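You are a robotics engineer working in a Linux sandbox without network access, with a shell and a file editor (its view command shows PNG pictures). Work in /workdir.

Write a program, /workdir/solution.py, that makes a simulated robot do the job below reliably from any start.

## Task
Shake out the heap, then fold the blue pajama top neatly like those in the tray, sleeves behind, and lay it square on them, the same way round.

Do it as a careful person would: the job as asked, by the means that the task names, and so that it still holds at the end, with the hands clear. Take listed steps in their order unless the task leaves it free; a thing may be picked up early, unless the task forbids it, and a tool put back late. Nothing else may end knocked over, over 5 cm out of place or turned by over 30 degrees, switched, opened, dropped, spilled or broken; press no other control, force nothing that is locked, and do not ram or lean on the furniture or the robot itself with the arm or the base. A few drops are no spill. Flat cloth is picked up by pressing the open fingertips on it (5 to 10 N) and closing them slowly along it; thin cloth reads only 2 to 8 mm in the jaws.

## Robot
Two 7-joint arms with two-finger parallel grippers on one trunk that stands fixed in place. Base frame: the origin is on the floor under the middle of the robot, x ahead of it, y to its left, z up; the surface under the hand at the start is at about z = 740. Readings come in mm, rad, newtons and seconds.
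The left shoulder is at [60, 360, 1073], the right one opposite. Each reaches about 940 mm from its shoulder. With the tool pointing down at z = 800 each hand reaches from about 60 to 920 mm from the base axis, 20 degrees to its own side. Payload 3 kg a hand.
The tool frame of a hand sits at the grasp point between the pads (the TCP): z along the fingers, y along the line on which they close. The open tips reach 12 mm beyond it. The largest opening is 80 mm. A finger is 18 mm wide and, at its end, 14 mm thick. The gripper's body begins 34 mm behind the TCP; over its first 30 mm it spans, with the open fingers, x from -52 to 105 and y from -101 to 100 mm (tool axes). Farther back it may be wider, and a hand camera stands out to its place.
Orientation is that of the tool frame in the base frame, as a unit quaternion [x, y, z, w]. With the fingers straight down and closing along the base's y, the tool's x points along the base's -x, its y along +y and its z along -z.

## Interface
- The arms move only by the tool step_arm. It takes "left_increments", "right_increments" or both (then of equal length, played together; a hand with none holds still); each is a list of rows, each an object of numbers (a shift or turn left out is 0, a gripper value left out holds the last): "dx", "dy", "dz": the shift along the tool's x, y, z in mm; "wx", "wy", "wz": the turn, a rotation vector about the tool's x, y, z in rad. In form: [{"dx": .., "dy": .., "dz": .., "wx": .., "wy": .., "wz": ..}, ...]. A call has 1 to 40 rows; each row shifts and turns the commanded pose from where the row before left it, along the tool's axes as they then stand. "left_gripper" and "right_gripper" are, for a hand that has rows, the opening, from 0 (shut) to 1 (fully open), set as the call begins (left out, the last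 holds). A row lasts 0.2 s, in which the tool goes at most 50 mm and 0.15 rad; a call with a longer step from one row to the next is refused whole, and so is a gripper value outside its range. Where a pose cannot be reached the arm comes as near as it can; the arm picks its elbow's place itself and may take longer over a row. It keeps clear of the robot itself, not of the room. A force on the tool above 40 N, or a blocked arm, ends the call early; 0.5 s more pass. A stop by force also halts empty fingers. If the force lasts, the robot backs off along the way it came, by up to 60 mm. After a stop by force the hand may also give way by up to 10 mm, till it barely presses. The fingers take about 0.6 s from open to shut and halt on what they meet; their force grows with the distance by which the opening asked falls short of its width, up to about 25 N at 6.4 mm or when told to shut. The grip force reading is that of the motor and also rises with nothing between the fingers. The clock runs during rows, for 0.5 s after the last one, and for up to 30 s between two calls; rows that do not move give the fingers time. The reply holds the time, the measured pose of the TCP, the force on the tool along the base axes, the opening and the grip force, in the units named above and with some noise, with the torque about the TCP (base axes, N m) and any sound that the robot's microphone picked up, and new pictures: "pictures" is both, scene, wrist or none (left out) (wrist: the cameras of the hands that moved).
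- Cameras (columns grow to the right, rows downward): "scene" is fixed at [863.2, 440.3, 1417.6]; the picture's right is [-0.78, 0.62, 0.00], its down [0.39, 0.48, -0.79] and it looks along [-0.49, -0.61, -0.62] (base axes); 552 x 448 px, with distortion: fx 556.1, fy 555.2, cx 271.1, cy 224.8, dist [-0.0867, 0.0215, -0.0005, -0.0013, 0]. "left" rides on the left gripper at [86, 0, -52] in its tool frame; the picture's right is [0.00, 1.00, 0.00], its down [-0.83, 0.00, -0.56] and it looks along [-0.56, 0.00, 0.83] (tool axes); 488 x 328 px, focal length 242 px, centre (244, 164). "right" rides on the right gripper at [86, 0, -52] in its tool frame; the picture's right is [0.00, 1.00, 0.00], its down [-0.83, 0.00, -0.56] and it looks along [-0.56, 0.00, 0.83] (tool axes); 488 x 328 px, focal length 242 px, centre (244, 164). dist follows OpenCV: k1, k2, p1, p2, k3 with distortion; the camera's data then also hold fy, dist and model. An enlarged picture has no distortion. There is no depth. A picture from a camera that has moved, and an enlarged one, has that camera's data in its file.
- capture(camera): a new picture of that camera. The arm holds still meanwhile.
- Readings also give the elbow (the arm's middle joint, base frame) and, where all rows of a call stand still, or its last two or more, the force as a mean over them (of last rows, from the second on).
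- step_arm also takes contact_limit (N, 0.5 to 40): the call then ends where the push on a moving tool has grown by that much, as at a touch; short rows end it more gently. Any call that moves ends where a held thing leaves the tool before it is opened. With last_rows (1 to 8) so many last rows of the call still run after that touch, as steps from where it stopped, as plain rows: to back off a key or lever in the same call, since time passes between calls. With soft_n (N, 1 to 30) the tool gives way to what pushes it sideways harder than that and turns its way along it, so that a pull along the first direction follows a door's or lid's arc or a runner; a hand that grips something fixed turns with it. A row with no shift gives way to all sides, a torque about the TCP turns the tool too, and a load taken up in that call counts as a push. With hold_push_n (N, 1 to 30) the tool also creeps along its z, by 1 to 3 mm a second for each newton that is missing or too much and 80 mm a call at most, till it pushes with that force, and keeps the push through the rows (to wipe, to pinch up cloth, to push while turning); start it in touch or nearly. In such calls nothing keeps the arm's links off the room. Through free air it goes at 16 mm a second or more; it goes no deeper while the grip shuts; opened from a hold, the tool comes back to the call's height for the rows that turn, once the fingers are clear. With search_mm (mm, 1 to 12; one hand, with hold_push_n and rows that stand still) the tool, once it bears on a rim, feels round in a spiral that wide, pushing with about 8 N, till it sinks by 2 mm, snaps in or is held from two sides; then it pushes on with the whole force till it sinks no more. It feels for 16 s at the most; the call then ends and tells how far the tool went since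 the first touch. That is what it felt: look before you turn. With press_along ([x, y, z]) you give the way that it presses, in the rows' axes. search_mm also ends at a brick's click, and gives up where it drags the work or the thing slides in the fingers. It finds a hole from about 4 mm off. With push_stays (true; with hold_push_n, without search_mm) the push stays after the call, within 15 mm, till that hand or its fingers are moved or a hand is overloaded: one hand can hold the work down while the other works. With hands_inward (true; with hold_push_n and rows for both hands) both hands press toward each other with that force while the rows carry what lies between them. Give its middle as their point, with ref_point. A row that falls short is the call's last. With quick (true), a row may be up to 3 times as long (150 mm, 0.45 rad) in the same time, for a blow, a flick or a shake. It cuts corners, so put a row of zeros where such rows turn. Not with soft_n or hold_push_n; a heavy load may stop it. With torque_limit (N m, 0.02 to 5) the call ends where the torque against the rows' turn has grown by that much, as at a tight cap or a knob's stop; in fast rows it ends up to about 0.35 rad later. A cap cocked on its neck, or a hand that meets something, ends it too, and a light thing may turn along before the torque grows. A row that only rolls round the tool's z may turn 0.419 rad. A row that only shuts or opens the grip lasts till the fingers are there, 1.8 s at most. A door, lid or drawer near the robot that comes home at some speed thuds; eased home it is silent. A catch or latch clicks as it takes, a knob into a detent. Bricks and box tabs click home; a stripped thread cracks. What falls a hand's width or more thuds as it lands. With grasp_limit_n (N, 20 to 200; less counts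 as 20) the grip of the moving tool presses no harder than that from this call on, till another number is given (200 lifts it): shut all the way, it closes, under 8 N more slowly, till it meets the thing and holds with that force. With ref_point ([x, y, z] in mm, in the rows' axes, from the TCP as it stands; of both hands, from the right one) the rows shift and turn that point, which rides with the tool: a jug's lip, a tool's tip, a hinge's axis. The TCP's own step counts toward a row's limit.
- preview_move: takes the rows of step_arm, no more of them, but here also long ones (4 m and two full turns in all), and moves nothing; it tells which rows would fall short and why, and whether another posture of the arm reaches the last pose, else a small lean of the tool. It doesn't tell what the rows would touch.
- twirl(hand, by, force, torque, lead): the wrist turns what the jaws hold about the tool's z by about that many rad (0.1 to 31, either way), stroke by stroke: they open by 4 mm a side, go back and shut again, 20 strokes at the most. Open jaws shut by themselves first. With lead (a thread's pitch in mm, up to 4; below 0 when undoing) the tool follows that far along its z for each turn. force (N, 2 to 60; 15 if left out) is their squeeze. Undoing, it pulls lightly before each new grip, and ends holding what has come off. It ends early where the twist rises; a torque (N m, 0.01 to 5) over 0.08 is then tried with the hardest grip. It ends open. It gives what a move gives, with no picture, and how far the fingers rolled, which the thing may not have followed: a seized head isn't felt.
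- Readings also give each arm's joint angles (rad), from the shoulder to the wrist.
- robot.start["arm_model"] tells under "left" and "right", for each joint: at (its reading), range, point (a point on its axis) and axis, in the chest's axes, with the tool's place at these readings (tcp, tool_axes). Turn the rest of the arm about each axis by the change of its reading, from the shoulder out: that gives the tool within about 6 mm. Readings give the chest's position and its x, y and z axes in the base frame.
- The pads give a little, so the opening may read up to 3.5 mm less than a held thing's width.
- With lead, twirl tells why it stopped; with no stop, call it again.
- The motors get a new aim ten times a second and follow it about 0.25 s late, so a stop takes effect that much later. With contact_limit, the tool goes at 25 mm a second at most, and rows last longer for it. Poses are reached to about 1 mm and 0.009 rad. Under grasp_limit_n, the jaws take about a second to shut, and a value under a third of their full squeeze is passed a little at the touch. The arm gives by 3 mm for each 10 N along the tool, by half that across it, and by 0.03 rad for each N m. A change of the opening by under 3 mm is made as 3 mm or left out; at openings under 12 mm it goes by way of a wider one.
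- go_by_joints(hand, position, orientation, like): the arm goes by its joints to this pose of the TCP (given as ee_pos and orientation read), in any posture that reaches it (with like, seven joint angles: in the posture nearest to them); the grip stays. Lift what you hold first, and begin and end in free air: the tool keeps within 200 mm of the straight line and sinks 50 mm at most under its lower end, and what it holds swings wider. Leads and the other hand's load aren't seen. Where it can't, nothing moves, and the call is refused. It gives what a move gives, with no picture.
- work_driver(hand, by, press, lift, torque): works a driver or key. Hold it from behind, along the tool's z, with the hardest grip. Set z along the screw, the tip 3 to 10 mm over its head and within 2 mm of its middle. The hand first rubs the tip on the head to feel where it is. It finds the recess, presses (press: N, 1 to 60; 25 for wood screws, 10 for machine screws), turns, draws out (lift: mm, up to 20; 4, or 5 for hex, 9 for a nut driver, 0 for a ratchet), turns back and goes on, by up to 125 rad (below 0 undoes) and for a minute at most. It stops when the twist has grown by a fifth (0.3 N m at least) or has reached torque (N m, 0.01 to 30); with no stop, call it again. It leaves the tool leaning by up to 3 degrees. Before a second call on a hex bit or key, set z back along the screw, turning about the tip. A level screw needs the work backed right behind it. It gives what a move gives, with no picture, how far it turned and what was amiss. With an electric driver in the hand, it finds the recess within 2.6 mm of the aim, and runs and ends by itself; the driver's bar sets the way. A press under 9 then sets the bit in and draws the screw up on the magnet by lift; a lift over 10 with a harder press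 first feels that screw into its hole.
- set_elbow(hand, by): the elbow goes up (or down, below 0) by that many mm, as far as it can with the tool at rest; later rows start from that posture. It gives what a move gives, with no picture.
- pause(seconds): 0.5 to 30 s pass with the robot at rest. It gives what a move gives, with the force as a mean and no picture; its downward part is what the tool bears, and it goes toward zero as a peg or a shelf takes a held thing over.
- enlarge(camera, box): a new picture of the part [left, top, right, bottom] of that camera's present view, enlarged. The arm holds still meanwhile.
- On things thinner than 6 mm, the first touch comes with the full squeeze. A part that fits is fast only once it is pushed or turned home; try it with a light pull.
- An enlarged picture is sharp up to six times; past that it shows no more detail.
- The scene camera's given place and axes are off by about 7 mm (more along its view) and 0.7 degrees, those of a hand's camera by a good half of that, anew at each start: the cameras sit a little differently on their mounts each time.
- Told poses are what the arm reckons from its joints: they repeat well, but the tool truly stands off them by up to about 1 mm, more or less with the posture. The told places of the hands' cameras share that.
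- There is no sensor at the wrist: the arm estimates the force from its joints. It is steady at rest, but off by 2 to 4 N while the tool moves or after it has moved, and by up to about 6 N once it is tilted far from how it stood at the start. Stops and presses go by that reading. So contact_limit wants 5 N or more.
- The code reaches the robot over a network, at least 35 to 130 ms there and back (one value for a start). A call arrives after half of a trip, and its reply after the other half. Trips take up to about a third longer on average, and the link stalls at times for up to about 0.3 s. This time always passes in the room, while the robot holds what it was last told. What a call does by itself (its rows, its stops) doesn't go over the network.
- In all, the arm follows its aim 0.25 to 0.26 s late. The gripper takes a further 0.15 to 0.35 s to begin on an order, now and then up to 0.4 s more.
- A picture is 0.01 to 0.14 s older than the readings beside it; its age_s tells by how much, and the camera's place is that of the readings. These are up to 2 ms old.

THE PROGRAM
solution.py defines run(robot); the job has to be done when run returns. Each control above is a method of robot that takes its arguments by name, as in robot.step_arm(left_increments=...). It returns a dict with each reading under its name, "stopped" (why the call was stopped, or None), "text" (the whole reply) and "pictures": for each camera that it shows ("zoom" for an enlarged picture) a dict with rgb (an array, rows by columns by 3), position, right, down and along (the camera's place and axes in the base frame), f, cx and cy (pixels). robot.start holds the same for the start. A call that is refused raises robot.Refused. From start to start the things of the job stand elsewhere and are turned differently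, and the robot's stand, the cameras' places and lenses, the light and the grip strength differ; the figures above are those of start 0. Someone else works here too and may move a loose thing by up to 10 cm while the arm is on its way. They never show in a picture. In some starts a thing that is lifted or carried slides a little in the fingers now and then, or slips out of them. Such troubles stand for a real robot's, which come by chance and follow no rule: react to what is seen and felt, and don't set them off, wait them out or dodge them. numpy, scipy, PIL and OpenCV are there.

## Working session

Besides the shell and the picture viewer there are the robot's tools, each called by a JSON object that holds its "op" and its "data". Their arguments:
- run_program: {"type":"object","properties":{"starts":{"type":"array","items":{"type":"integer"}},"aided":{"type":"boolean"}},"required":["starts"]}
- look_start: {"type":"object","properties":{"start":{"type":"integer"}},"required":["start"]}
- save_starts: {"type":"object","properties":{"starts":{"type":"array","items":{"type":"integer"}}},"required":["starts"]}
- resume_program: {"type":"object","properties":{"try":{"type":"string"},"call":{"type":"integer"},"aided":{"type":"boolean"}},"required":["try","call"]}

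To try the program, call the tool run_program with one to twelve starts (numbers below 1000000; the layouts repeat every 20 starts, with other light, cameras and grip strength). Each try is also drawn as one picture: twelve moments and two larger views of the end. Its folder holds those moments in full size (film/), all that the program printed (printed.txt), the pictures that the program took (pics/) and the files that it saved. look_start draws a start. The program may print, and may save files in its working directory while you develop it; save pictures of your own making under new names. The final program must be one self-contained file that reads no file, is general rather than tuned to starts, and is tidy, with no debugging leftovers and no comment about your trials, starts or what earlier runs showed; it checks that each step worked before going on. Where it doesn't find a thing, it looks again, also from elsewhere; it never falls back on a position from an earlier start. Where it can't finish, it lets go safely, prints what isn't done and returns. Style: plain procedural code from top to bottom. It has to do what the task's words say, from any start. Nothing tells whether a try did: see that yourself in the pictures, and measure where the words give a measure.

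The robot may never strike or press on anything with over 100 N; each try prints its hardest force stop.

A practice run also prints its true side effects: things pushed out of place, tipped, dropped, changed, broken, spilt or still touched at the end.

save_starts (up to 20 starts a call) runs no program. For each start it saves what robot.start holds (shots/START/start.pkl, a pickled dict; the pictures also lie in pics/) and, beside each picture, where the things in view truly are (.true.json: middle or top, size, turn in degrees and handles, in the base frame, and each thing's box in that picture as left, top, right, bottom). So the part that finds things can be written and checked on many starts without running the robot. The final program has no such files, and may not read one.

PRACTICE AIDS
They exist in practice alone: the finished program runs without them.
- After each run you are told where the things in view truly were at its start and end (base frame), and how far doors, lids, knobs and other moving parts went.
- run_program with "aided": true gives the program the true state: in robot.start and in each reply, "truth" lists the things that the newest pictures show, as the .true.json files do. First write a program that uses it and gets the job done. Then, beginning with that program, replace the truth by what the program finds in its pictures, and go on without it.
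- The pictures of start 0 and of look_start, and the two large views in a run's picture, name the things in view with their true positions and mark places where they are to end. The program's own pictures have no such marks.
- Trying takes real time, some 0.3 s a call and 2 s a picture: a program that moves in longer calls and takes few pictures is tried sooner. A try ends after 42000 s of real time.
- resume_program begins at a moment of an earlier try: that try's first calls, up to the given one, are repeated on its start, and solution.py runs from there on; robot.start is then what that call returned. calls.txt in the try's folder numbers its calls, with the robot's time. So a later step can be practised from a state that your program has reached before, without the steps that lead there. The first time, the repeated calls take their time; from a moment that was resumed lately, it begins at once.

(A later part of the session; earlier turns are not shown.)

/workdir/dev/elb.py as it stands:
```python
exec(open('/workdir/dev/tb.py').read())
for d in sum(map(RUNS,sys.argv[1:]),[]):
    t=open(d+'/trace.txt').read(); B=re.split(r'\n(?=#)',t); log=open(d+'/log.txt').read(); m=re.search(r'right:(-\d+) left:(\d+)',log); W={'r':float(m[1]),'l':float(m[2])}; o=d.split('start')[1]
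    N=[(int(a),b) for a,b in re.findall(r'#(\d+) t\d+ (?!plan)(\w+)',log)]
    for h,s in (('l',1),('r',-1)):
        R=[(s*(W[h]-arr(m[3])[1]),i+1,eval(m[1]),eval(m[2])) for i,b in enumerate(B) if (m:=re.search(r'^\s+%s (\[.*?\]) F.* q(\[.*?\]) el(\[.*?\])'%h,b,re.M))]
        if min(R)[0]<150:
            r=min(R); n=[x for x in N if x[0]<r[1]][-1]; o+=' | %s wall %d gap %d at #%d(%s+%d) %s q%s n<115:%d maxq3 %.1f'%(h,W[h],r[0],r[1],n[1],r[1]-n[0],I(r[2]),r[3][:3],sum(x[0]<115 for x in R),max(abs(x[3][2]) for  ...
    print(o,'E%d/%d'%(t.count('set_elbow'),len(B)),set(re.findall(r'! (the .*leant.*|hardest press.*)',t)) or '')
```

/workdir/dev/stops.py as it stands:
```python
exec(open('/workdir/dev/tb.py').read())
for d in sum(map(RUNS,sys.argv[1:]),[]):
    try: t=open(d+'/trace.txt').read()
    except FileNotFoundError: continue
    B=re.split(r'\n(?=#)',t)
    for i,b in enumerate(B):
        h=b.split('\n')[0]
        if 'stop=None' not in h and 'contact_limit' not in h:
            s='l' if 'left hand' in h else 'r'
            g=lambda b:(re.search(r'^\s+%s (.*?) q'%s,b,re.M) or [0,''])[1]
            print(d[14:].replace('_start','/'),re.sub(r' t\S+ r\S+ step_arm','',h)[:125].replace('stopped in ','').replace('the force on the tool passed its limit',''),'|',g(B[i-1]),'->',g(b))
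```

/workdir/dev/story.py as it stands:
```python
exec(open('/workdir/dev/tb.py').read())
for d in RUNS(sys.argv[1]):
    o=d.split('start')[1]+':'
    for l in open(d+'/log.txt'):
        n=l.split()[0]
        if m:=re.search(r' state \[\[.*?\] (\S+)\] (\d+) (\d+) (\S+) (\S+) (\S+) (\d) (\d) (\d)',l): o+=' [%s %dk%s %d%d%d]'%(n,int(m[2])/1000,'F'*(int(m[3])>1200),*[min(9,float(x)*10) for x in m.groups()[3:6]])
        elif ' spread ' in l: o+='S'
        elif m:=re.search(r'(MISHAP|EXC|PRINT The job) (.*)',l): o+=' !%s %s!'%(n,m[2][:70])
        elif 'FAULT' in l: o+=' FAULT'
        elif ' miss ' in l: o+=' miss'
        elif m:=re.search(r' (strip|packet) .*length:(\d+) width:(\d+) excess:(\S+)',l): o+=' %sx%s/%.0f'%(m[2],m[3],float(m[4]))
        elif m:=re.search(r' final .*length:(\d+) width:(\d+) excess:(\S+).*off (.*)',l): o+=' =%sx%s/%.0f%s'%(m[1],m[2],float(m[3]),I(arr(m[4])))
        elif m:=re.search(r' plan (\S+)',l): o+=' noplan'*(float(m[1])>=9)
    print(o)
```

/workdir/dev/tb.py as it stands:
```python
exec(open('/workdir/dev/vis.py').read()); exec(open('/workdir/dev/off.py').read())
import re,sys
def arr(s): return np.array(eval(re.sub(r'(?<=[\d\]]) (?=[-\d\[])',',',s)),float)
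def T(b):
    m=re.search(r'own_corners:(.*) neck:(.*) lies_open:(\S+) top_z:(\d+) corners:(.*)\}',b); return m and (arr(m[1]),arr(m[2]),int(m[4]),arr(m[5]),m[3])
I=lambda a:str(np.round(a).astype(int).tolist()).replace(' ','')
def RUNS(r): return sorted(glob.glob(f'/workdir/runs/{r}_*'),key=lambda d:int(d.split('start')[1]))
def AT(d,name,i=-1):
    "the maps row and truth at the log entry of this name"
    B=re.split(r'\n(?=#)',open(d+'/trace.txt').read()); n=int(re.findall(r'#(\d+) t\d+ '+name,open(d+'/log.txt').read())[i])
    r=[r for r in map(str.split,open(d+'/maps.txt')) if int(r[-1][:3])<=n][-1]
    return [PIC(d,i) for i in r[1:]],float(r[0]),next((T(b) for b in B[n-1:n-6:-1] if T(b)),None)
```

{"op": "run_program", "data": {"starts": [408,419,401,417,404,416,400,402,405,409,411,413], "aided": true}}

```text
start 408: the program ran to its end; ended at 1959 s after 1413 calls; force stops 1, the hardest at 47 N; side effects: none; picture: runs/032_start408/film.png
truly, at the start (base frame, mm): blue pajama top middle [704.0, -213.0, 772.0], its own corners (two of the hem, then the upper outer ends) [[625.0, -205.0, 741.0], [698.0, -209.0, 741.0], [738.0, -318.0, 741.0], [662.0, -129.0, 741.0]], the middle of its top edge [784.0, -249.0, 745.0], 21% lying open; folded red pajama top middle [476.0, -488.0, 776.0], turned -92.0 degrees; folded yellow pajama top middle [475.0, -499.0, 755.0], turned -94.0 degrees; valet tray middle [475.0, -493.0, 747.0], turned -93.0 degrees
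truly, at the end (base frame, mm): blue pajama top middle [465.0, -489.0, 801.0], its own corners (two of the hem, then the upper outer ends) [[562.0, -455.0, 792.0], [548.0, -503.0, 795.0], [485.0, -494.0, 807.0], [493.0, -523.0, 805.0]], the middle of its top edge [575.0, -510.0, 788.0], 27% lying open

start 419: the program ran to its end; ended at 994 s after 677 calls; force stops 0; side effects: none; picture: runs/032_start419/film.png
truly, at the start (base frame, mm): blue pajama top middle [745.0, 177.0, 772.0], its own corners (two of the hem, then the upper outer ends) [[670.0, 205.0, 741.0], [740.0, 183.0, 741.0], [750.0, 67.0, 741.0], [726.0, 270.0, 741.0]], the middle of its top edge [812.0, 122.0, 745.0], 21% lying open; folded red pajama top middle [478.0, -188.0, 776.0], turned -86.0 degrees; folded yellow pajama top middle [480.0, -195.0, 755.0], turned -89.0 degrees; valet tray middle [477.0, -193.0, 747.0], turned -87.0 degrees
truly, at the end (base frame, mm): blue pajama top middle [472.0, -191.0, 800.0], its own corners (two of the hem, then the upper outer ends) [[562.0, -168.0, 803.0], [564.0, -211.0, 794.0], [510.0, -242.0, 796.0], [487.0, -186.0, 811.0]], the middle of its top edge [579.0, -179.0, 790.0], 26% lying open; folded red pajama top middle [479.0, -189.0, 776.0], turned -86.0 degrees; folded yellow pajama top middle [480.0, -195.0, 755.0], turned -89.0 degrees; valet tray middle [477.0, -194.0, 747.0], turned -87.0 degrees

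start 401: the program ran to its end; ended at 988 s after 663 calls; force stops 0; side effects: none; picture: runs/032_start401/film.png
truly, at the start (base frame, mm): blue pajama top middle [662.0, 170.0, 772.0], its own corners (two of the hem, then the upper outer ends) [[583.0, 176.0, 741.0], [656.0, 174.0, 741.0], [698.0, 65.0, 741.0], [619.0, 254.0, 741.0]], the middle of its top edge [742.0, 135.0, 745.0], 20% lying open; folded red pajama top middle [434.0, -211.0, 776.0], turned -86.0 degrees; folded yellow pajama top middle [436.0, -217.0, 755.0], turned -89.0 degrees; valet tray middle [433.0, -216.0, 747.0], turned -88.0 degrees
truly, at the end (base frame, mm): blue pajama top middle [422.0, -227.0, 801.0], its own corners (two of the hem, then the upper outer ends) [[507.0, -199.0, 790.0], [504.0, -283.0, 794.0], [439.0, -291.0, 806.0], [465.0, -182.0, 811.0]], the middle of its top edge [536.0, -205.0, 788.0], 27% lying open; folded red pajama top middle [433.0, -228.0, 776.0], turned -90.0 degrees; folded yellow pajama top middle [432.0, -238.0, 755.0], turned -93.0 degrees

start 417: the program ran to its end; ended at 643 s after 435 calls; force stops 0; side effects: none; picture: runs/032_start417/film.png
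truly, at the start (base frame, mm): blue pajama top middle [641.0, 15.0, 772.0], its own corners (two of the hem, then the upper outer ends) [[565.0, -7.0, 741.0], [634.0, 17.0, 741.0], [711.0, -71.0, 741.0], [570.0, 78.0, 741.0]], the middle of its top edge [728.0, 11.0, 745.0], 21% lying open; folded red pajama top middle [461.0, -247.0, 776.0], turned -91.0 degrees; folded yellow pajama top middle [459.0, -257.0, 755.0], turned -94.0 degrees; valet tray middle [459.0, -251.0, 747.0], turned -92.0 degrees
truly, at the end (base frame, mm): blue pajama top middle [461.0, -247.0, 800.0], its own corners (two of the hem, then the upper outer ends) [[537.0, -230.0, 790.0], [535.0, -272.0, 790.0], [507.0, -304.0, 798.0], [495.0, -198.0, 804.0]], the middle of its top edge [579.0, -238.0, 783.0], 27% lying open; folded red pajama top middle [461.0, -247.0, 776.0], turned -91.0 degrees; folded yellow pajama top middle [459.0, -257.0, 755.0], turned -94.0 degrees; valet tray middle [459.0, -252.0, 747.0], turned -92.0 degrees

start 404: the program ran to its end; ended at 526 s after 349 calls; force stops 0; side effects: none; picture: runs/032_start404/film.png
truly, at the start (base frame, mm): blue pajama top middle [694.0, 5.0, 772.0], its own corners (two of the hem, then the upper outer ends) [[616.0, -8.0, 741.0], [687.0, 7.0, 741.0], [753.0, -89.0, 741.0], [632.0, 76.0, 741.0]], the middle of its top edge [780.0, -10.0, 745.0], 20% lying open; folded red pajama top middle [532.0, -363.0, 776.0], turned -107.0 degrees; valet tray middle [529.0, -368.0, 747.0], turned -108.0 degrees
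truly, at the end (base frame, mm): blue pajama top middle [527.0, -368.0, 800.0], its own corners (two of the hem, then the upper outer ends) [[624.0, -357.0, 791.0], [586.0, -446.0, 794.0], [505.0, -447.0, 799.0], [563.0, -348.0, 800.0]], the middle of its top edge [637.0, -403.0, 788.0], 27% lying open; folded red pajama top middle [532.0, -363.0, 776.0], turned -107.0 degrees; folded yellow pajama top middle [527.0, -370.0, 755.0], turned -110.0 degrees; valet tray middle [529.0, -368.0, 747.0], turned -108.0 degrees

start 416: the program ran to its end; ended at 945 s after 603 calls; force stops 0; side effects: none; picture: runs/032_start416/film.png
truly, at the start (base frame, mm): blue pajama top middle [710.0, 20.0, 772.0], its own corners (two of the hem, then the upper outer ends) [[634.0, 44.0, 741.0], [705.0, 26.0, 741.0], [721.0, -89.0, 741.0], [686.0, 112.0, 741.0]], the middle of its top edge [781.0, -31.0, 745.0], 21% lying open; folded red pajama top middle [547.0, -437.0, 776.0], turned -71.0 degrees; folded yellow pajama top middle [549.0, -442.0, 755.0], turned -74.0 degrees; valet tray middle [547.0, -442.0, 747.0], turned -73.0 degrees
truly, at the end (base frame, mm): blue pajama top middle [540.0, -443.0, 801.0], its own corners (two of the hem, then the upper outer ends) [[615.0, -387.0, 788.0], [613.0, -478.0, 799.0], [561.0, -461.0, 801.0], [584.0, -446.0, 799.0]], the middle of its top edge [650.0, -415.0, 790.0], 28% lying open

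start 400: the program ran to its end; ended at 295 s after 211 calls; force stops 0; side effects: none; picture: runs/032_start400/film.png
truly, at the start (base frame, mm): blue pajama top middle [562.0, 17.0, 772.0], its own corners (two of the hem, then the upper outer ends) [[484.0, 33.0, 741.0], [557.0, 22.0, 741.0], [585.0, -91.0, 741.0], [528.0, 106.0, 741.0]], the middle of its top edge [638.0, -26.0, 745.0], 20% lying open; folded red pajama top middle [398.0, -373.0, 776.0], turned -61.0 degrees; valet tray middle [400.0, -378.0, 747.0], turned -62.0 degrees
truly, at the end (base frame, mm): blue pajama top middle [394.0, -377.0, 801.0], its own corners (two of the hem, then the upper outer ends) [[449.0, -298.0, 791.0], [493.0, -366.0, 806.0], [435.0, -413.0, 807.0], [394.0, -342.0, 806.0]], the middle of its top edge [497.0, -336.0, 788.0], 28% lying open; folded red pajama top middle [398.0, -373.0, 776.0], turned -61.0 degrees

start 402: the program ran to its end; ended at 477 s after 320 calls; force stops 0; side effects: none; picture: runs/032_start402/film.png
truly, at the start (base frame, mm): blue pajama top middle [642.0, -27.0, 772.0], its own corners (two of the hem, then the upper outer ends) [[564.0, -41.0, 741.0], [635.0, -24.0, 741.0], [703.0, -118.0, 741.0], [577.0, 43.0, 741.0]], the middle of its top edge [728.0, -39.0, 745.0], 20% lying open; folded red pajama top middle [465.0, -348.0, 776.0], turned -82.0 degrees; folded yellow pajama top middle [467.0, -351.0, 755.0], turned -85.0 degrees; valet tray middle [465.0, -353.0, 747.0], turned -83.0 degrees
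truly, at the end (base frame, mm): blue pajama top middle [462.0, -350.0, 800.0], its own corners (two of the hem, then the upper outer ends) [[538.0, -311.0, 805.0], [563.0, -374.0, 798.0], [498.0, -389.0, 800.0], [467.0, -310.0, 795.0]], the middle of its top edge [562.0, -333.0, 790.0], 26% lying open; folded red pajama top middle [465.0, -348.0, 776.0], turned -82.0 degrees; folded yellow pajama top middle [467.0, -351.0, 755.0], turned -85.0 degrees; valet tray middle [465.0, -353.0, 747.0], turned -83.0 degrees

start 405: the program ran to its end; ended at 264 s after 172 calls; force stops 0; side effects: none; picture: runs/032_start405/film.png
truly, at the start (base frame, mm): blue pajama top middle [623.0, -36.0, 772.0], its own corners (two of the hem, then the upper outer ends) [[544.0, -41.0, 741.0], [616.0, -32.0, 741.0], [673.0, -134.0, 741.0], [567.0, 41.0, 741.0]], the middle of its top edge [707.0, -58.0, 745.0], 21% lying open; folded red pajama top middle [477.0, -355.0, 776.0], turned -68.0 degrees; folded yellow pajama top middle [480.0, -362.0, 755.0], turned -71.0 degrees; valet tray middle [478.0, -360.0, 747.0], turned -70.0 degrees
truly, at the end (base frame, mm): blue pajama top middle [480.0, -361.0, 798.0], its own corners (two of the hem, then the upper outer ends) [[543.0, -243.0, 794.0], [575.0, -391.0, 788.0], [530.0, -401.0, 803.0], [473.0, -329.0, 792.0]], the middle of its top edge [593.0, -322.0, 784.0], 30% lying open; folded red pajama top middle [477.0, -355.0, 776.0], turned -68.0 degrees; folded yellow pajama top middle [480.0, -362.0, 755.0], turned -71.0 degrees; valet tray middle [478.0, -360.0, 747.0], turned -70.0 degrees

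start 409: the program ran to its end; ended at 541 s after 360 calls; force stops 0; side effects: none; picture: runs/032_start409/film.png
truly, at the start (base frame, mm): blue pajama top middle [664.0, 26.0, 772.0], its own corners (two of the hem, then the upper outer ends) [[590.0, -2.0, 741.0], [657.0, 27.0, 741.0], [740.0, -54.0, 741.0], [589.0, 83.0, 741.0]], the middle of its top edge [751.0, 28.0, 745.0], 21% lying open; folded red pajama top middle [445.0, -349.0, 776.0], turned -105.0 degrees; folded yellow pajama top middle [441.0, -358.0, 755.0], turned -108.0 degrees; valet tray middle [442.0, -354.0, 747.0], turned -106.0 degrees
truly, at the end (base frame, mm): blue pajama top middle [442.0, -349.0, 799.0], its own corners (two of the hem, then the upper outer ends) [[541.0, -353.0, 797.0], [519.0, -412.0, 792.0], [441.0, -388.0, 795.0], [476.0, -338.0, 806.0]], the middle of its top edge [554.0, -379.0, 787.0], 28% lying open; folded red pajama top middle [445.0, -349.0, 776.0], turned -105.0 degrees; folded yellow pajama top middle [441.0, -358.0, 755.0], turned -108.0 degrees

start 411: the program ran to its end; ended at 989 s after 602 calls; force stops 0; side effects: none; picture: runs/032_start411/film.png
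truly, at the start (base frame, mm): blue pajama top middle [679.0, 74.0, 772.0], its own corners (two of the hem, then the upper outer ends) [[600.0, 87.0, 741.0], [673.0, 79.0, 741.0], [707.0, -32.0, 741.0], [641.0, 161.0, 741.0]], the middle of its top edge [756.0, 34.0, 745.0], 21% lying open; folded red pajama top middle [437.0, -301.0, 776.0], turned -91.0 degrees; folded yellow pajama top middle [435.0, -311.0, 755.0], turned -93.0 degrees; valet tray middle [435.0, -306.0, 747.0], turned -92.0 degrees
truly, at the end (base frame, mm): blue pajama top middle [419.0, -301.0, 800.0], its own corners (two of the hem, then the upper outer ends) [[511.0, -280.0, 799.0], [512.0, -337.0, 793.0], [428.0, -349.0, 805.0], [464.0, -311.0, 793.0]], the middle of its top edge [528.0, -291.0, 788.0], 27% lying open; folded red pajama top middle [437.0, -301.0, 776.0], turned -91.0 degrees; folded yellow pajama top middle [435.0, -311.0, 755.0], turned -93.0 degrees; valet tray middle [435.0, -306.0, 747.0], turned -92.0 degrees

start 413: the program ran to its end; ended at 2128 s after 1390 calls; force stops 1, the hardest at 40 N; side effects: none; picture: runs/032_start413/film.png
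truly, at the start (base frame, mm): blue pajama top middle [656.0, -139.0, 772.0], its own corners (two of the hem, then the upper outer ends) [[577.0, -146.0, 741.0], [649.0, -135.0, 741.0], [709.0, -235.0, 741.0], [598.0, -64.0, 741.0]], the middle of its top edge [740.0, -159.0, 745.0], 20% lying open; folded red pajama top middle [455.0, -400.0, 776.0], turned -85.0 degrees; valet tray middle [454.0, -405.0, 747.0], turned -86.0 degrees
truly, at the end (base frame, mm): blue pajama top middle [449.0, -406.0, 802.0], its own corners (two of the hem, then the upper outer ends) [[529.0, -384.0, 793.0], [490.0, -465.0, 811.0], [430.0, -460.0, 804.0], [470.0, -399.0, 808.0]], the middle of its top edge [561.0, -412.0, 788.0], 26% lying open; folded red pajama top middle [454.0, -401.0, 776.0], turned -86.0 degrees
```

```bash
cd /workdir && ls runs | tail -15 && python3 dev/story.py 032 | cut -c1-220 | head -150
```

```text
031_start317
031_start319
031_start328
032_start400
032_start401
032_start402
032_start404
032_start405
032_start408
032_start409
032_start411
032_start413
032_start416
032_start417
032_start419
400: [#28 28k 002] FAULT !#43 injected slip! [#66 38k 007] [#88 93k 990]S [#106 136k 999] 434x162/9 210x173/3 =226x182/10[6,12,-7,-5] =225x184/8[-5,11,4,-3] =231x188/7[5,7,0,4]
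401: [#29 28k 530] [#52 90k 990]S FAULT !#62 injected slip! [#90 55k 641] [#118 93k 049] [#142 94k 990]S [#160 132kF 989] [#186 79kF 049] [#212 96k 980]S [#234 136k 997] [#259 107k 990]S [#278 132k 999] 430x164/2 210x163
402: [#28 28k 002] [#49 90k 990]S FAULT !#62 injected slip! [#85 29k 930] [#110 61k 155] [#130 56kF 009] [#153 48k 245] [#173 60k 011] [#196 99k 990]S [#214 134k 999] 441x154/15 216x166/3 =217x173/6[5,-15,-13,11] =218x17
404: [#27 28k 002] [#48 93k 990]S [#66 139k 999] 433x170/7 210x178/4 FAULT !#112 forced redo! [#135 35k 640] [#156 37k 640] [#177 49k 254] [#199 87kF 159] [#220 100k 990]S miss [#244 132k 999] 429x165/8 207x171/3 =219x17
405: [#27 27k 002] [#48 92k 990]S [#66 136k 999] FAULT !#90 injected slip! 430x178/4 207x180/3 =211x188/3[2,-5,-18,18] =219x187/4[2,2,-1,19] =228x198/4[9,3,-9,16]
408: [#34 29k 002] [#62 94k 990]S [#88 140k 999] 443x160/10 214x169/2 =220x175/12[8,-14,-10,23] =230x180/10[8,-11,4,23] =232x176/19[12,4,-1,17] !#235 the top on the pile is not folded neatly! [#271 41kF 730] [#292 56kF 0
409: [#32 27k 002] [#55 95k 980]S [#73 138k 999] 436x161/10 205x167/3 FAULT !#140 injected slip! 279x175/26 !#154 the folded top did not get onto the pile! [#171 35k 005] [#193 47k 551] [#215 43kF 140] [#236 94k 990]S [#
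411: [#27 29k 420] [#49 96k 990]S [#67 136k 999] 439x155/9 214x160/10 FAULT !#110 forced redo! [#133 33k 630] [#153 32k 006] [#174 56k 008] [#195 77kF 157] [#217 95k 980]S [#235 128k 998] 421x158/10 233x175/16 233x175/16
413: [#30 26k 002] [#53 89k 990]S [#72 132k 979] 432x148/4 209x150/4 =222x152/8[12,-13,-14,-7] =222x153/9[-1,-11,-2,-7] =225x155/9[5,-11,-5,-7] !#181 the top on the pile is not folded neatly! [#206 25k 730] [#227 31k 440
416: [#27 29k 330] [#49 95k 990]S !#58 stopped in row 15 (right hand): the held thing left the tool; the comm! [#81 48k 008] [#103 67k 151] [#124 32k 005] [#148 46k 650] [#169 47k 950] [#193 38k 740] [#214 46k 008] [#236
417: [#30 27k 002] [#53 92k 990]S [#72 138k 999] 434x169/8 206x175/3 =225x174/8[14,-8,-15,9] =237x176/5[8,-6,5,9] FAULT !#171 forced redo! [#194 36kF 730] [#215 55k 009] [#235 53k 009] [#257 53k 124] [#277 48k 452] [#298
419: [#29 30k 530] [#52 95k 990]S [#73 138k 999] 435x152/12 FAULT !#104 forced redo! [#131 64k 553] [#152 51k 007] [#173 54k 007] [#197 81k 952]S [#219 134k 997] 437x144/6 214x154/5 =225x162/6[-3,-6,4,-5] =224x167/4[-17,
```

```bash
cd /workdir && python3 dev/stops.py 032 | cut -c1-220 | head -60; python3 dev/elb.py 032 | cut -c1-220 | head -40; python3 dev/ready.py 032 | cut -c1-220 | head -60; wc -l src/*
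```

```text
032/408 #323 1 {hold_push_n:7 left_gripper:0 right_gripper:0} stop=row 1 (left hand): the force on the tool passed its lim | [366.2, 36.2, 751.9] F[-5 1.90 11] gap 49.7 0.0 -> [367.1, 36.8, 752.1] F[-2.50 -0.50 -0.90] ga
032/413 #900 1 {hold_push_n:8 left_gripper:0 right_gripper:0} stop=row 1 (left hand): the force on the tool passed its lim | [342.9, 43.5, 752.0] F[-1.50 3 9] gap 49.9 0.0 -> [342.8, 43.7, 752.1] F[0.50 0.70 0.70] gap 5.
032/416 #58 17 {left_gripper:0 right_gripper:0} stop=row 15 (right hand): the held thing left the tool; the commanded pose | [620.3, -115.5, 755.9] F[-0.60 -0.30 9] gap 1.4 43.9 -> [469.4, 35.0, 1120.0] F[0.50 0.50 0.10]
400 E2/211 
401 | r wall -490 gap 87 at #359(carry+24) [350,-332,919] q[0.3, -0.4, -0.4] n<115:6 maxq3 0.5 E10/663 
402 E0/320 
404 E3/349 
405 E2/172 
408 | l wall 494 gap 98 at #484(spread+15) [504,386,1161] q[0.4, -0.4, -0.3] n<115:21 maxq3 0.6 E78/1413 
409 E3/360 
411 | r wall -582 gap 142 at #556(carry+17) [338,-412,919] q[0.3, -0.5, -0.7] n<115:0 maxq3 0.8 E3/602 
413 | r wall -681 gap 135 at #998(carry+11) [532,-203,1051] q[-1.6, 0.7, 1.9] n<115:0 maxq3 2.7 E18/1390 
416 E7/603 
417 | r wall -527 gap 129 at #394(carry+22) [372,-351,920] q[0.2, -0.4, -0.3] n<115:0 maxq3 0.6 E9/435 
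419 | r wall -468 gap 101 at #635(carry+22) [402,-301,919] q[0.2, -0.2, -0.1] n<115:27 maxq3 0.4 E5/677 
032/400 hem [-4,2] 1 ang -53 tray 178 farR 789 farL 551 hemL 726 nearR 508 nearL 364 edge 80 wall 316
032/401 hem [17,15] -3 ang -66 tray 101 farR 823 farL 622 hemL 689 nearR 545 nearL 278 edge 72 wall 288
032/401 hem [3,0] 0 ang -66 tray 60 farR 821 farL 643 hemL 726 nearR 540 nearL 316 edge 94 wall 327
032/402 hem [12,-9] 0 ang -57 tray 109 farR 802 farL 607 hemL 769 nearR 521 nearL 391 edge 43 wall 395
032/404 hem [-2,13] 0 ang -75 tray 179 farR 786 farL 696 hemL 757 nearR 509 nearL 345 edge 28 wall 360
032/404 hem [-22,-8] 4 ang -71 tray 165 farR 789 farL 680 hemL 766 nearR 507 nearL 356 edge 19 wall 365
032/405 hem [-9,1] 0 ang -51 tray 92 farR 765 farL 522 hemL 717 nearR 487 nearL 375 edge 30 wall 299  injected slip
032/408 hem [-18,5] 3 ang -54 tray 281 farR 797 farL 575 hemL 748 nearR 517 nearL 381 edge 24 wall 189
032/408 hem [-11,-4] 2 ang -55 tray 269 farR 792 farL 584 hemL 757 nearR 512 nearL 389 edge 28 wall 202
032/408 hem [-8,-4] 0 ang -57 tray 262 farR 781 farL 588 hemL 756 nearR 500 nearL 384 edge 23 wall 210
032/408 hem [-2,8] -1 ang -58 tray 272 farR 785 farL 594 hemL 752 nearR 502 nearL 374 edge 26 wall 202
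032/409 hem [6,10] -1 ang -55 tray 148 farR 766 farL 553 hemL 729 nearR 484 nearL 369 edge 43 wall 346  injected slip
032/409 hem [0,5] 0 ang -54 tray 146 farR 765 farL 546 hemL 729 nearR 485 nearL 373 edge 40 wall 347
032/411 hem [-4,0] 2 ang -49 tray 127 farR 811 farL 535 hemL 717 nearR 533 nearL 363 edge 61 wall 342
032/411 hem [3,4] -1 ang -55 tray 110 farR 788 farL 559 hemL 721 nearR 506 nearL 350 edge 58 wall 362  the top did not fold neatly
032/411 hem [0,-7] 1 ang -53 tray 106 farR 794 farL 555 hemL 728 nearR 513 nearL 364 edge 62 wall 365
032/413 hem [-11,-1] 0 ang -63 tray 172 farR 769 farL 610 hemL 745 nearR 485 nearL 354 edge 20 wall 305
032/413 hem [-8,-4] 4 ang -59 tray 175 farR 799 farL 611 hemL 759 nearR 516 nearL 374 edge 36 wall 292
032/413 hem [-3,-3] 1 ang -62 tray 170 farR 783 farL 617 hemL 756 nearR 499 nearL 364 edge 31 wall 303
032/413 hem [11,9] -2 ang -65 tray 177 farR 779 farL 631 hemL 753 nearR 495 nearL 354 edge 35 wall 304
032/413 hem [15,8] -2 ang -65 tray 175 farR 782 farL 635 hemL 757 nearR 498 nearL 357 edge 39 wall 305
032/416 hem [8,3] 1 ang -74 tray 214 farR 803 farL 706 hemL 768 nearR 525 nearL 357 edge 41 wall 350  injected slip
032/416 hem [-21,-9] 2 ang -76 tray 196 farR 763 farL 691 hemL 759 nearR 486 nearL 348 edge 18 wall 382
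032/417 hem [4,10] 1 ang -68 tray 102 farR 817 farL 655 hemL 731 nearR 536 nearL 320 edge 53 wall 337
032/417 hem [-4,-5] 2 ang -64 tray 94 farR 822 farL 636 hemL 734 nearR 539 nearL 328 edge 45 wall 336
032/419 hem [-13,4] 2 ang -67 tray 94 farR 828 farL 628 hemL 685 nearR 552 nearL 273 edge 33 wall 279
032/419 hem [4,-1] -2 ang -71 tray 84 farR 809 farL 642 hemL 686 nearR 537 nearL 275 edge 37 wall 300
032/419 hem [-11,1] 2 ang -67 tray 91 farR 828 farL 630 hemL 688 nearR 551 nearL 276 edge 35 wall 282
   90 src/a_head.py
  228 src/b_move.py
  242 src/c_see.py
  110 src/d_look.py
  500 src/e_work.py
 1170 total
```

```bash
cd /workdir && python3 dev/story.py 032
```

```text
400: [#28 28k 002] FAULT !#43 injected slip! [#66 38k 007] [#88 93k 990]S [#106 136k 999] 434x162/9 210x173/3 =226x182/10[6,12,-7,-5] =225x184/8[-5,11,4,-3] =231x188/7[5,7,0,4]
401: [#29 28k 530] [#52 90k 990]S FAULT !#62 injected slip! [#90 55k 641] [#118 93k 049] [#142 94k 990]S [#160 132kF 989] [#186 79kF 049] [#212 96k 980]S [#234 136k 997] [#259 107k 990]S [#278 132k 999] 430x164/2 210x163/2 =219x158/6[3,-7,-11,-7] =227x159/5[-4,-9,3,-9] =234x158/4[4,-11,2,-9] !#401 the top on the pile is not folded neatly! [#422 33kF 730] [#448 38k 008] [#468 45k 144] [#493 71k 850]S [#512 119k 359] [#535 104k 990]S [#553 130k 999] 431x154/6 212x160/5 =229x176/11[12,8,-7,1] =233x177/10[4,8,6,3]
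402: [#28 28k 002] [#49 90k 990]S FAULT !#62 injected slip! [#85 29k 930] [#110 61k 155] [#130 56kF 009] [#153 48k 245] [#173 60k 011] [#196 99k 990]S [#214 134k 999] 441x154/15 216x166/3 =217x173/6[5,-15,-13,11] =218x174/8[-8,-13,3,15] =223x172/8[5,-1,-3,2]
404: [#27 28k 002] [#48 93k 990]S [#66 139k 999] 433x170/7 210x178/4 FAULT !#112 forced redo! [#135 35k 640] [#156 37k 640] [#177 49k 254] [#199 87kF 159] [#220 100k 990]S miss [#244 132k 999] 429x165/8 207x171/3 =219x178/7[9,-5,-14,8] =225x179/8[2,-4,-2,10] =226x180/4[7,-1,-5,2]
405: [#27 27k 002] [#48 92k 990]S [#66 136k 999] FAULT !#90 injected slip! 430x178/4 207x180/3 =211x188/3[2,-5,-18,18] =219x187/4[2,2,-1,19] =228x198/4[9,3,-9,16]
408: [#34 29k 002] [#62 94k 990]S [#88 140k 999] 443x160/10 214x169/2 =220x175/12[8,-14,-10,23] =230x180/10[8,-11,4,23] =232x176/19[12,4,-1,17] !#235 the top on the pile is not folded neatly! [#271 41kF 730] [#292 56kF 008] [#314 53k 011] [#342 98k 159] [#375 107k 990]S [#402 141kF 999] [#433 79kF 029] [#469 110k 990]S [#497 139k 999] 439x161/14 213x180/4 =228x186/13[6,9,-6,13] =227x186/14[-6,10,7,15] =230x186/12[0,9,6,15] FAULT !#642 forced redo! [#679 42kF 640] [#704 49kF 008] [#725 39k 452] [#754 80k 953]S [#782 129kF 959] [#812 87kF 159] [#843 111k 990]S [#871 138k 999] 444x162/5 220x167/6 =224x191/21[3,24,-8,16] =226x188/22[-4,24,6,18] =227x190/20[0,24,2,16] !#1021 the top on the pile is not folded neatly! [#1059 40kF 630] [#1081 48kF 244] [#1102 65k 611] [#1130 83k 159] [#1158 107k 990]S [#1184 140kF 999] [#1216 83kF 029] [#1251 109k 990]S [#1281 143k 999] 444x159/8 221x169/3 =222x178/7[4,-9,-3,15] =226x179/6[-8,-5,11,15] =233x182/11[6,0,5,13]
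409: [#32 27k 002] [#55 95k 980]S [#73 138k 999] 436x161/10 205x167/3 FAULT !#140 injected slip! 279x175/26 !#154 the folded top did not get onto the pile! [#171 35k 005] [#193 47k 551] [#215 43kF 140] [#236 94k 990]S [#256 137k 999] 430x170/7 207x179/2 =224x185/8[9,10,-12,1] =229x186/7[2,11,-1,0] =233x183/11[10,8,-5,5]
411: [#27 29k 420] [#49 96k 990]S [#67 136k 999] 439x155/9 214x160/10 FAULT !#110 forced redo! [#133 33k 630] [#153 32k 006] [#174 56k 008] [#195 77kF 157] [#217 95k 980]S [#235 128k 998] 421x158/10 233x175/16 233x175/16 !#280 the top did not fold neatly! [#303 37k 640] [#322 34k 006] [#341 49k 243] [#362 74kF 138] [#382 48k 153] [#404 94k 980]S [#422 134kF 889] [#443 85kF 049] [#467 99k 980]S [#486 135k 997] 447x169/14 226x181/7 =214x185/9[-19,10,8,7] =211x189/6[-31,11,20,5] =220x188/6[-13,8,10,7] =226x188/7[-7,7,8,9]
413: [#30 26k 002] [#53 89k 990]S [#72 132k 979] 432x148/4 209x150/4 =222x152/8[12,-13,-14,-7] =222x153/9[-1,-11,-2,-7] =225x155/9[5,-11,-5,-7] !#181 the top on the pile is not folded neatly! [#206 25k 730] [#227 31k 440] [#248 52k 007] [#269 93k 149] [#292 101k 990]S [#311 134kF 999] [#334 78kF 039] [#357 100k 950]S [#375 130k 979] 432x152/9 212x163/5 =222x168/10[5,-5,-2,9] =225x172/9[-1,-4,4,8] =230x174/9[8,0,1,7] FAULT !#484 forced redo! [#509 36kF 730] [#529 47k 134] [#550 56k 156] [#572 74k 942]S [#591 108kF 954] [#613 82kF 149] [#636 98k 990]S [#658 113k 990] [#681 83k 039] [#705 96k 990]S [#723 132k 999] 431x151/4 miss 223x166/20 =224x176/12[9,4,-7,8] =230x173/15[7,3,1,8] !#823 the top on the pile is not folded neatly! [#848 30k 540] [#868 58k 256] [#889 46k 144] [#912 102k 990]S [#931 130k 999] 437x141/4 204x145/5 =217x149/13[12,-23,-13,5] =220x152/11[2,-19,-1,4] =226x153/15[8,-11,-8,2] !#1044 the top on the pile is not folded neatly!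 [#1070 23k 540] [#1090 38k 008] [#1110 51k 009] [#1133 63k 042] [#1153 58k 155] [#1177 88k 059] [#1202 96k 990]S [#1220 132kF 989] [#1242 79kF 039] [#1265 97k 870]S [#1283 125k 879] 434x161/4 212x164/7 =214x168/6[4,-5,-14,-2] =220x169/4[2,-6,-6,-1] =223x170/6[6,-4,-9,-2]
416: [#27 29k 330] [#49 95k 990]S !#58 stopped in row 15 (right hand): the held thing left the tool; the comm! [#81 48k 008] [#103 67k 151] [#124 32k 005] [#148 46k 650] [#169 47k 950] [#193 38k 740] [#214 46k 008] [#236 90k 954]S [#256 128kF 959] noplan [#278 81kF 059] [#301 111k 990]S [#319 140k 999] 445x165/7 223x171/4 FAULT !#388 injected slip! 227x197/40 !#402 the folded top did not get onto the pile! [#419 37k 006] [#438 56k 236] [#458 47k 155] [#482 83k 952]S miss [#508 137k 969] 439x161/11 215x169/6 =220x180/11[4,3,-9,13] =229x185/11[3,3,5,14]
417: [#30 27k 002] [#53 92k 990]S [#72 138k 999] 434x169/8 206x175/3 =225x174/8[14,-8,-15,9] =237x176/5[8,-6,5,9] FAULT !#171 forced redo! [#194 36kF 730] [#215 55k 009] [#235 53k 009] [#257 53k 124] [#277 48k 452] [#298 111k 980]S [#317 131k 999] 429x164/10 209x169/8 =225x177/8[10,16,-10,-8] =227x177/9[8,18,-4,-8] =232x173/8[12,10,-8,-6]
419: [#29 30k 530] [#52 95k 990]S [#73 138k 999] 435x152/12 FAULT !#104 forced redo! [#131 64k 553] [#152 51k 007] [#173 54k 007] [#197 81k 952]S [#219 134k 997] 437x144/6 214x154/5 =225x162/6[-3,-6,4,-5] =224x167/4[-17,-4,14,-7] =231x163/9[1,-2,5,-7] !#345 the top on the pile is not folded neatly! [#362 34kF 550] [#387 28k 820] [#408 45k 007] [#430 76k 019] [#454 98k 990]S [#475 137kF 999] [#505 80kF 059] [#530 105k 990]S [#551 133k 999] 440x167/17 218x178/6 =223x175/15[-3,10,2,3] =216x178/13[-20,11,13,1] =229x173/13[1,5,2,5]
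```

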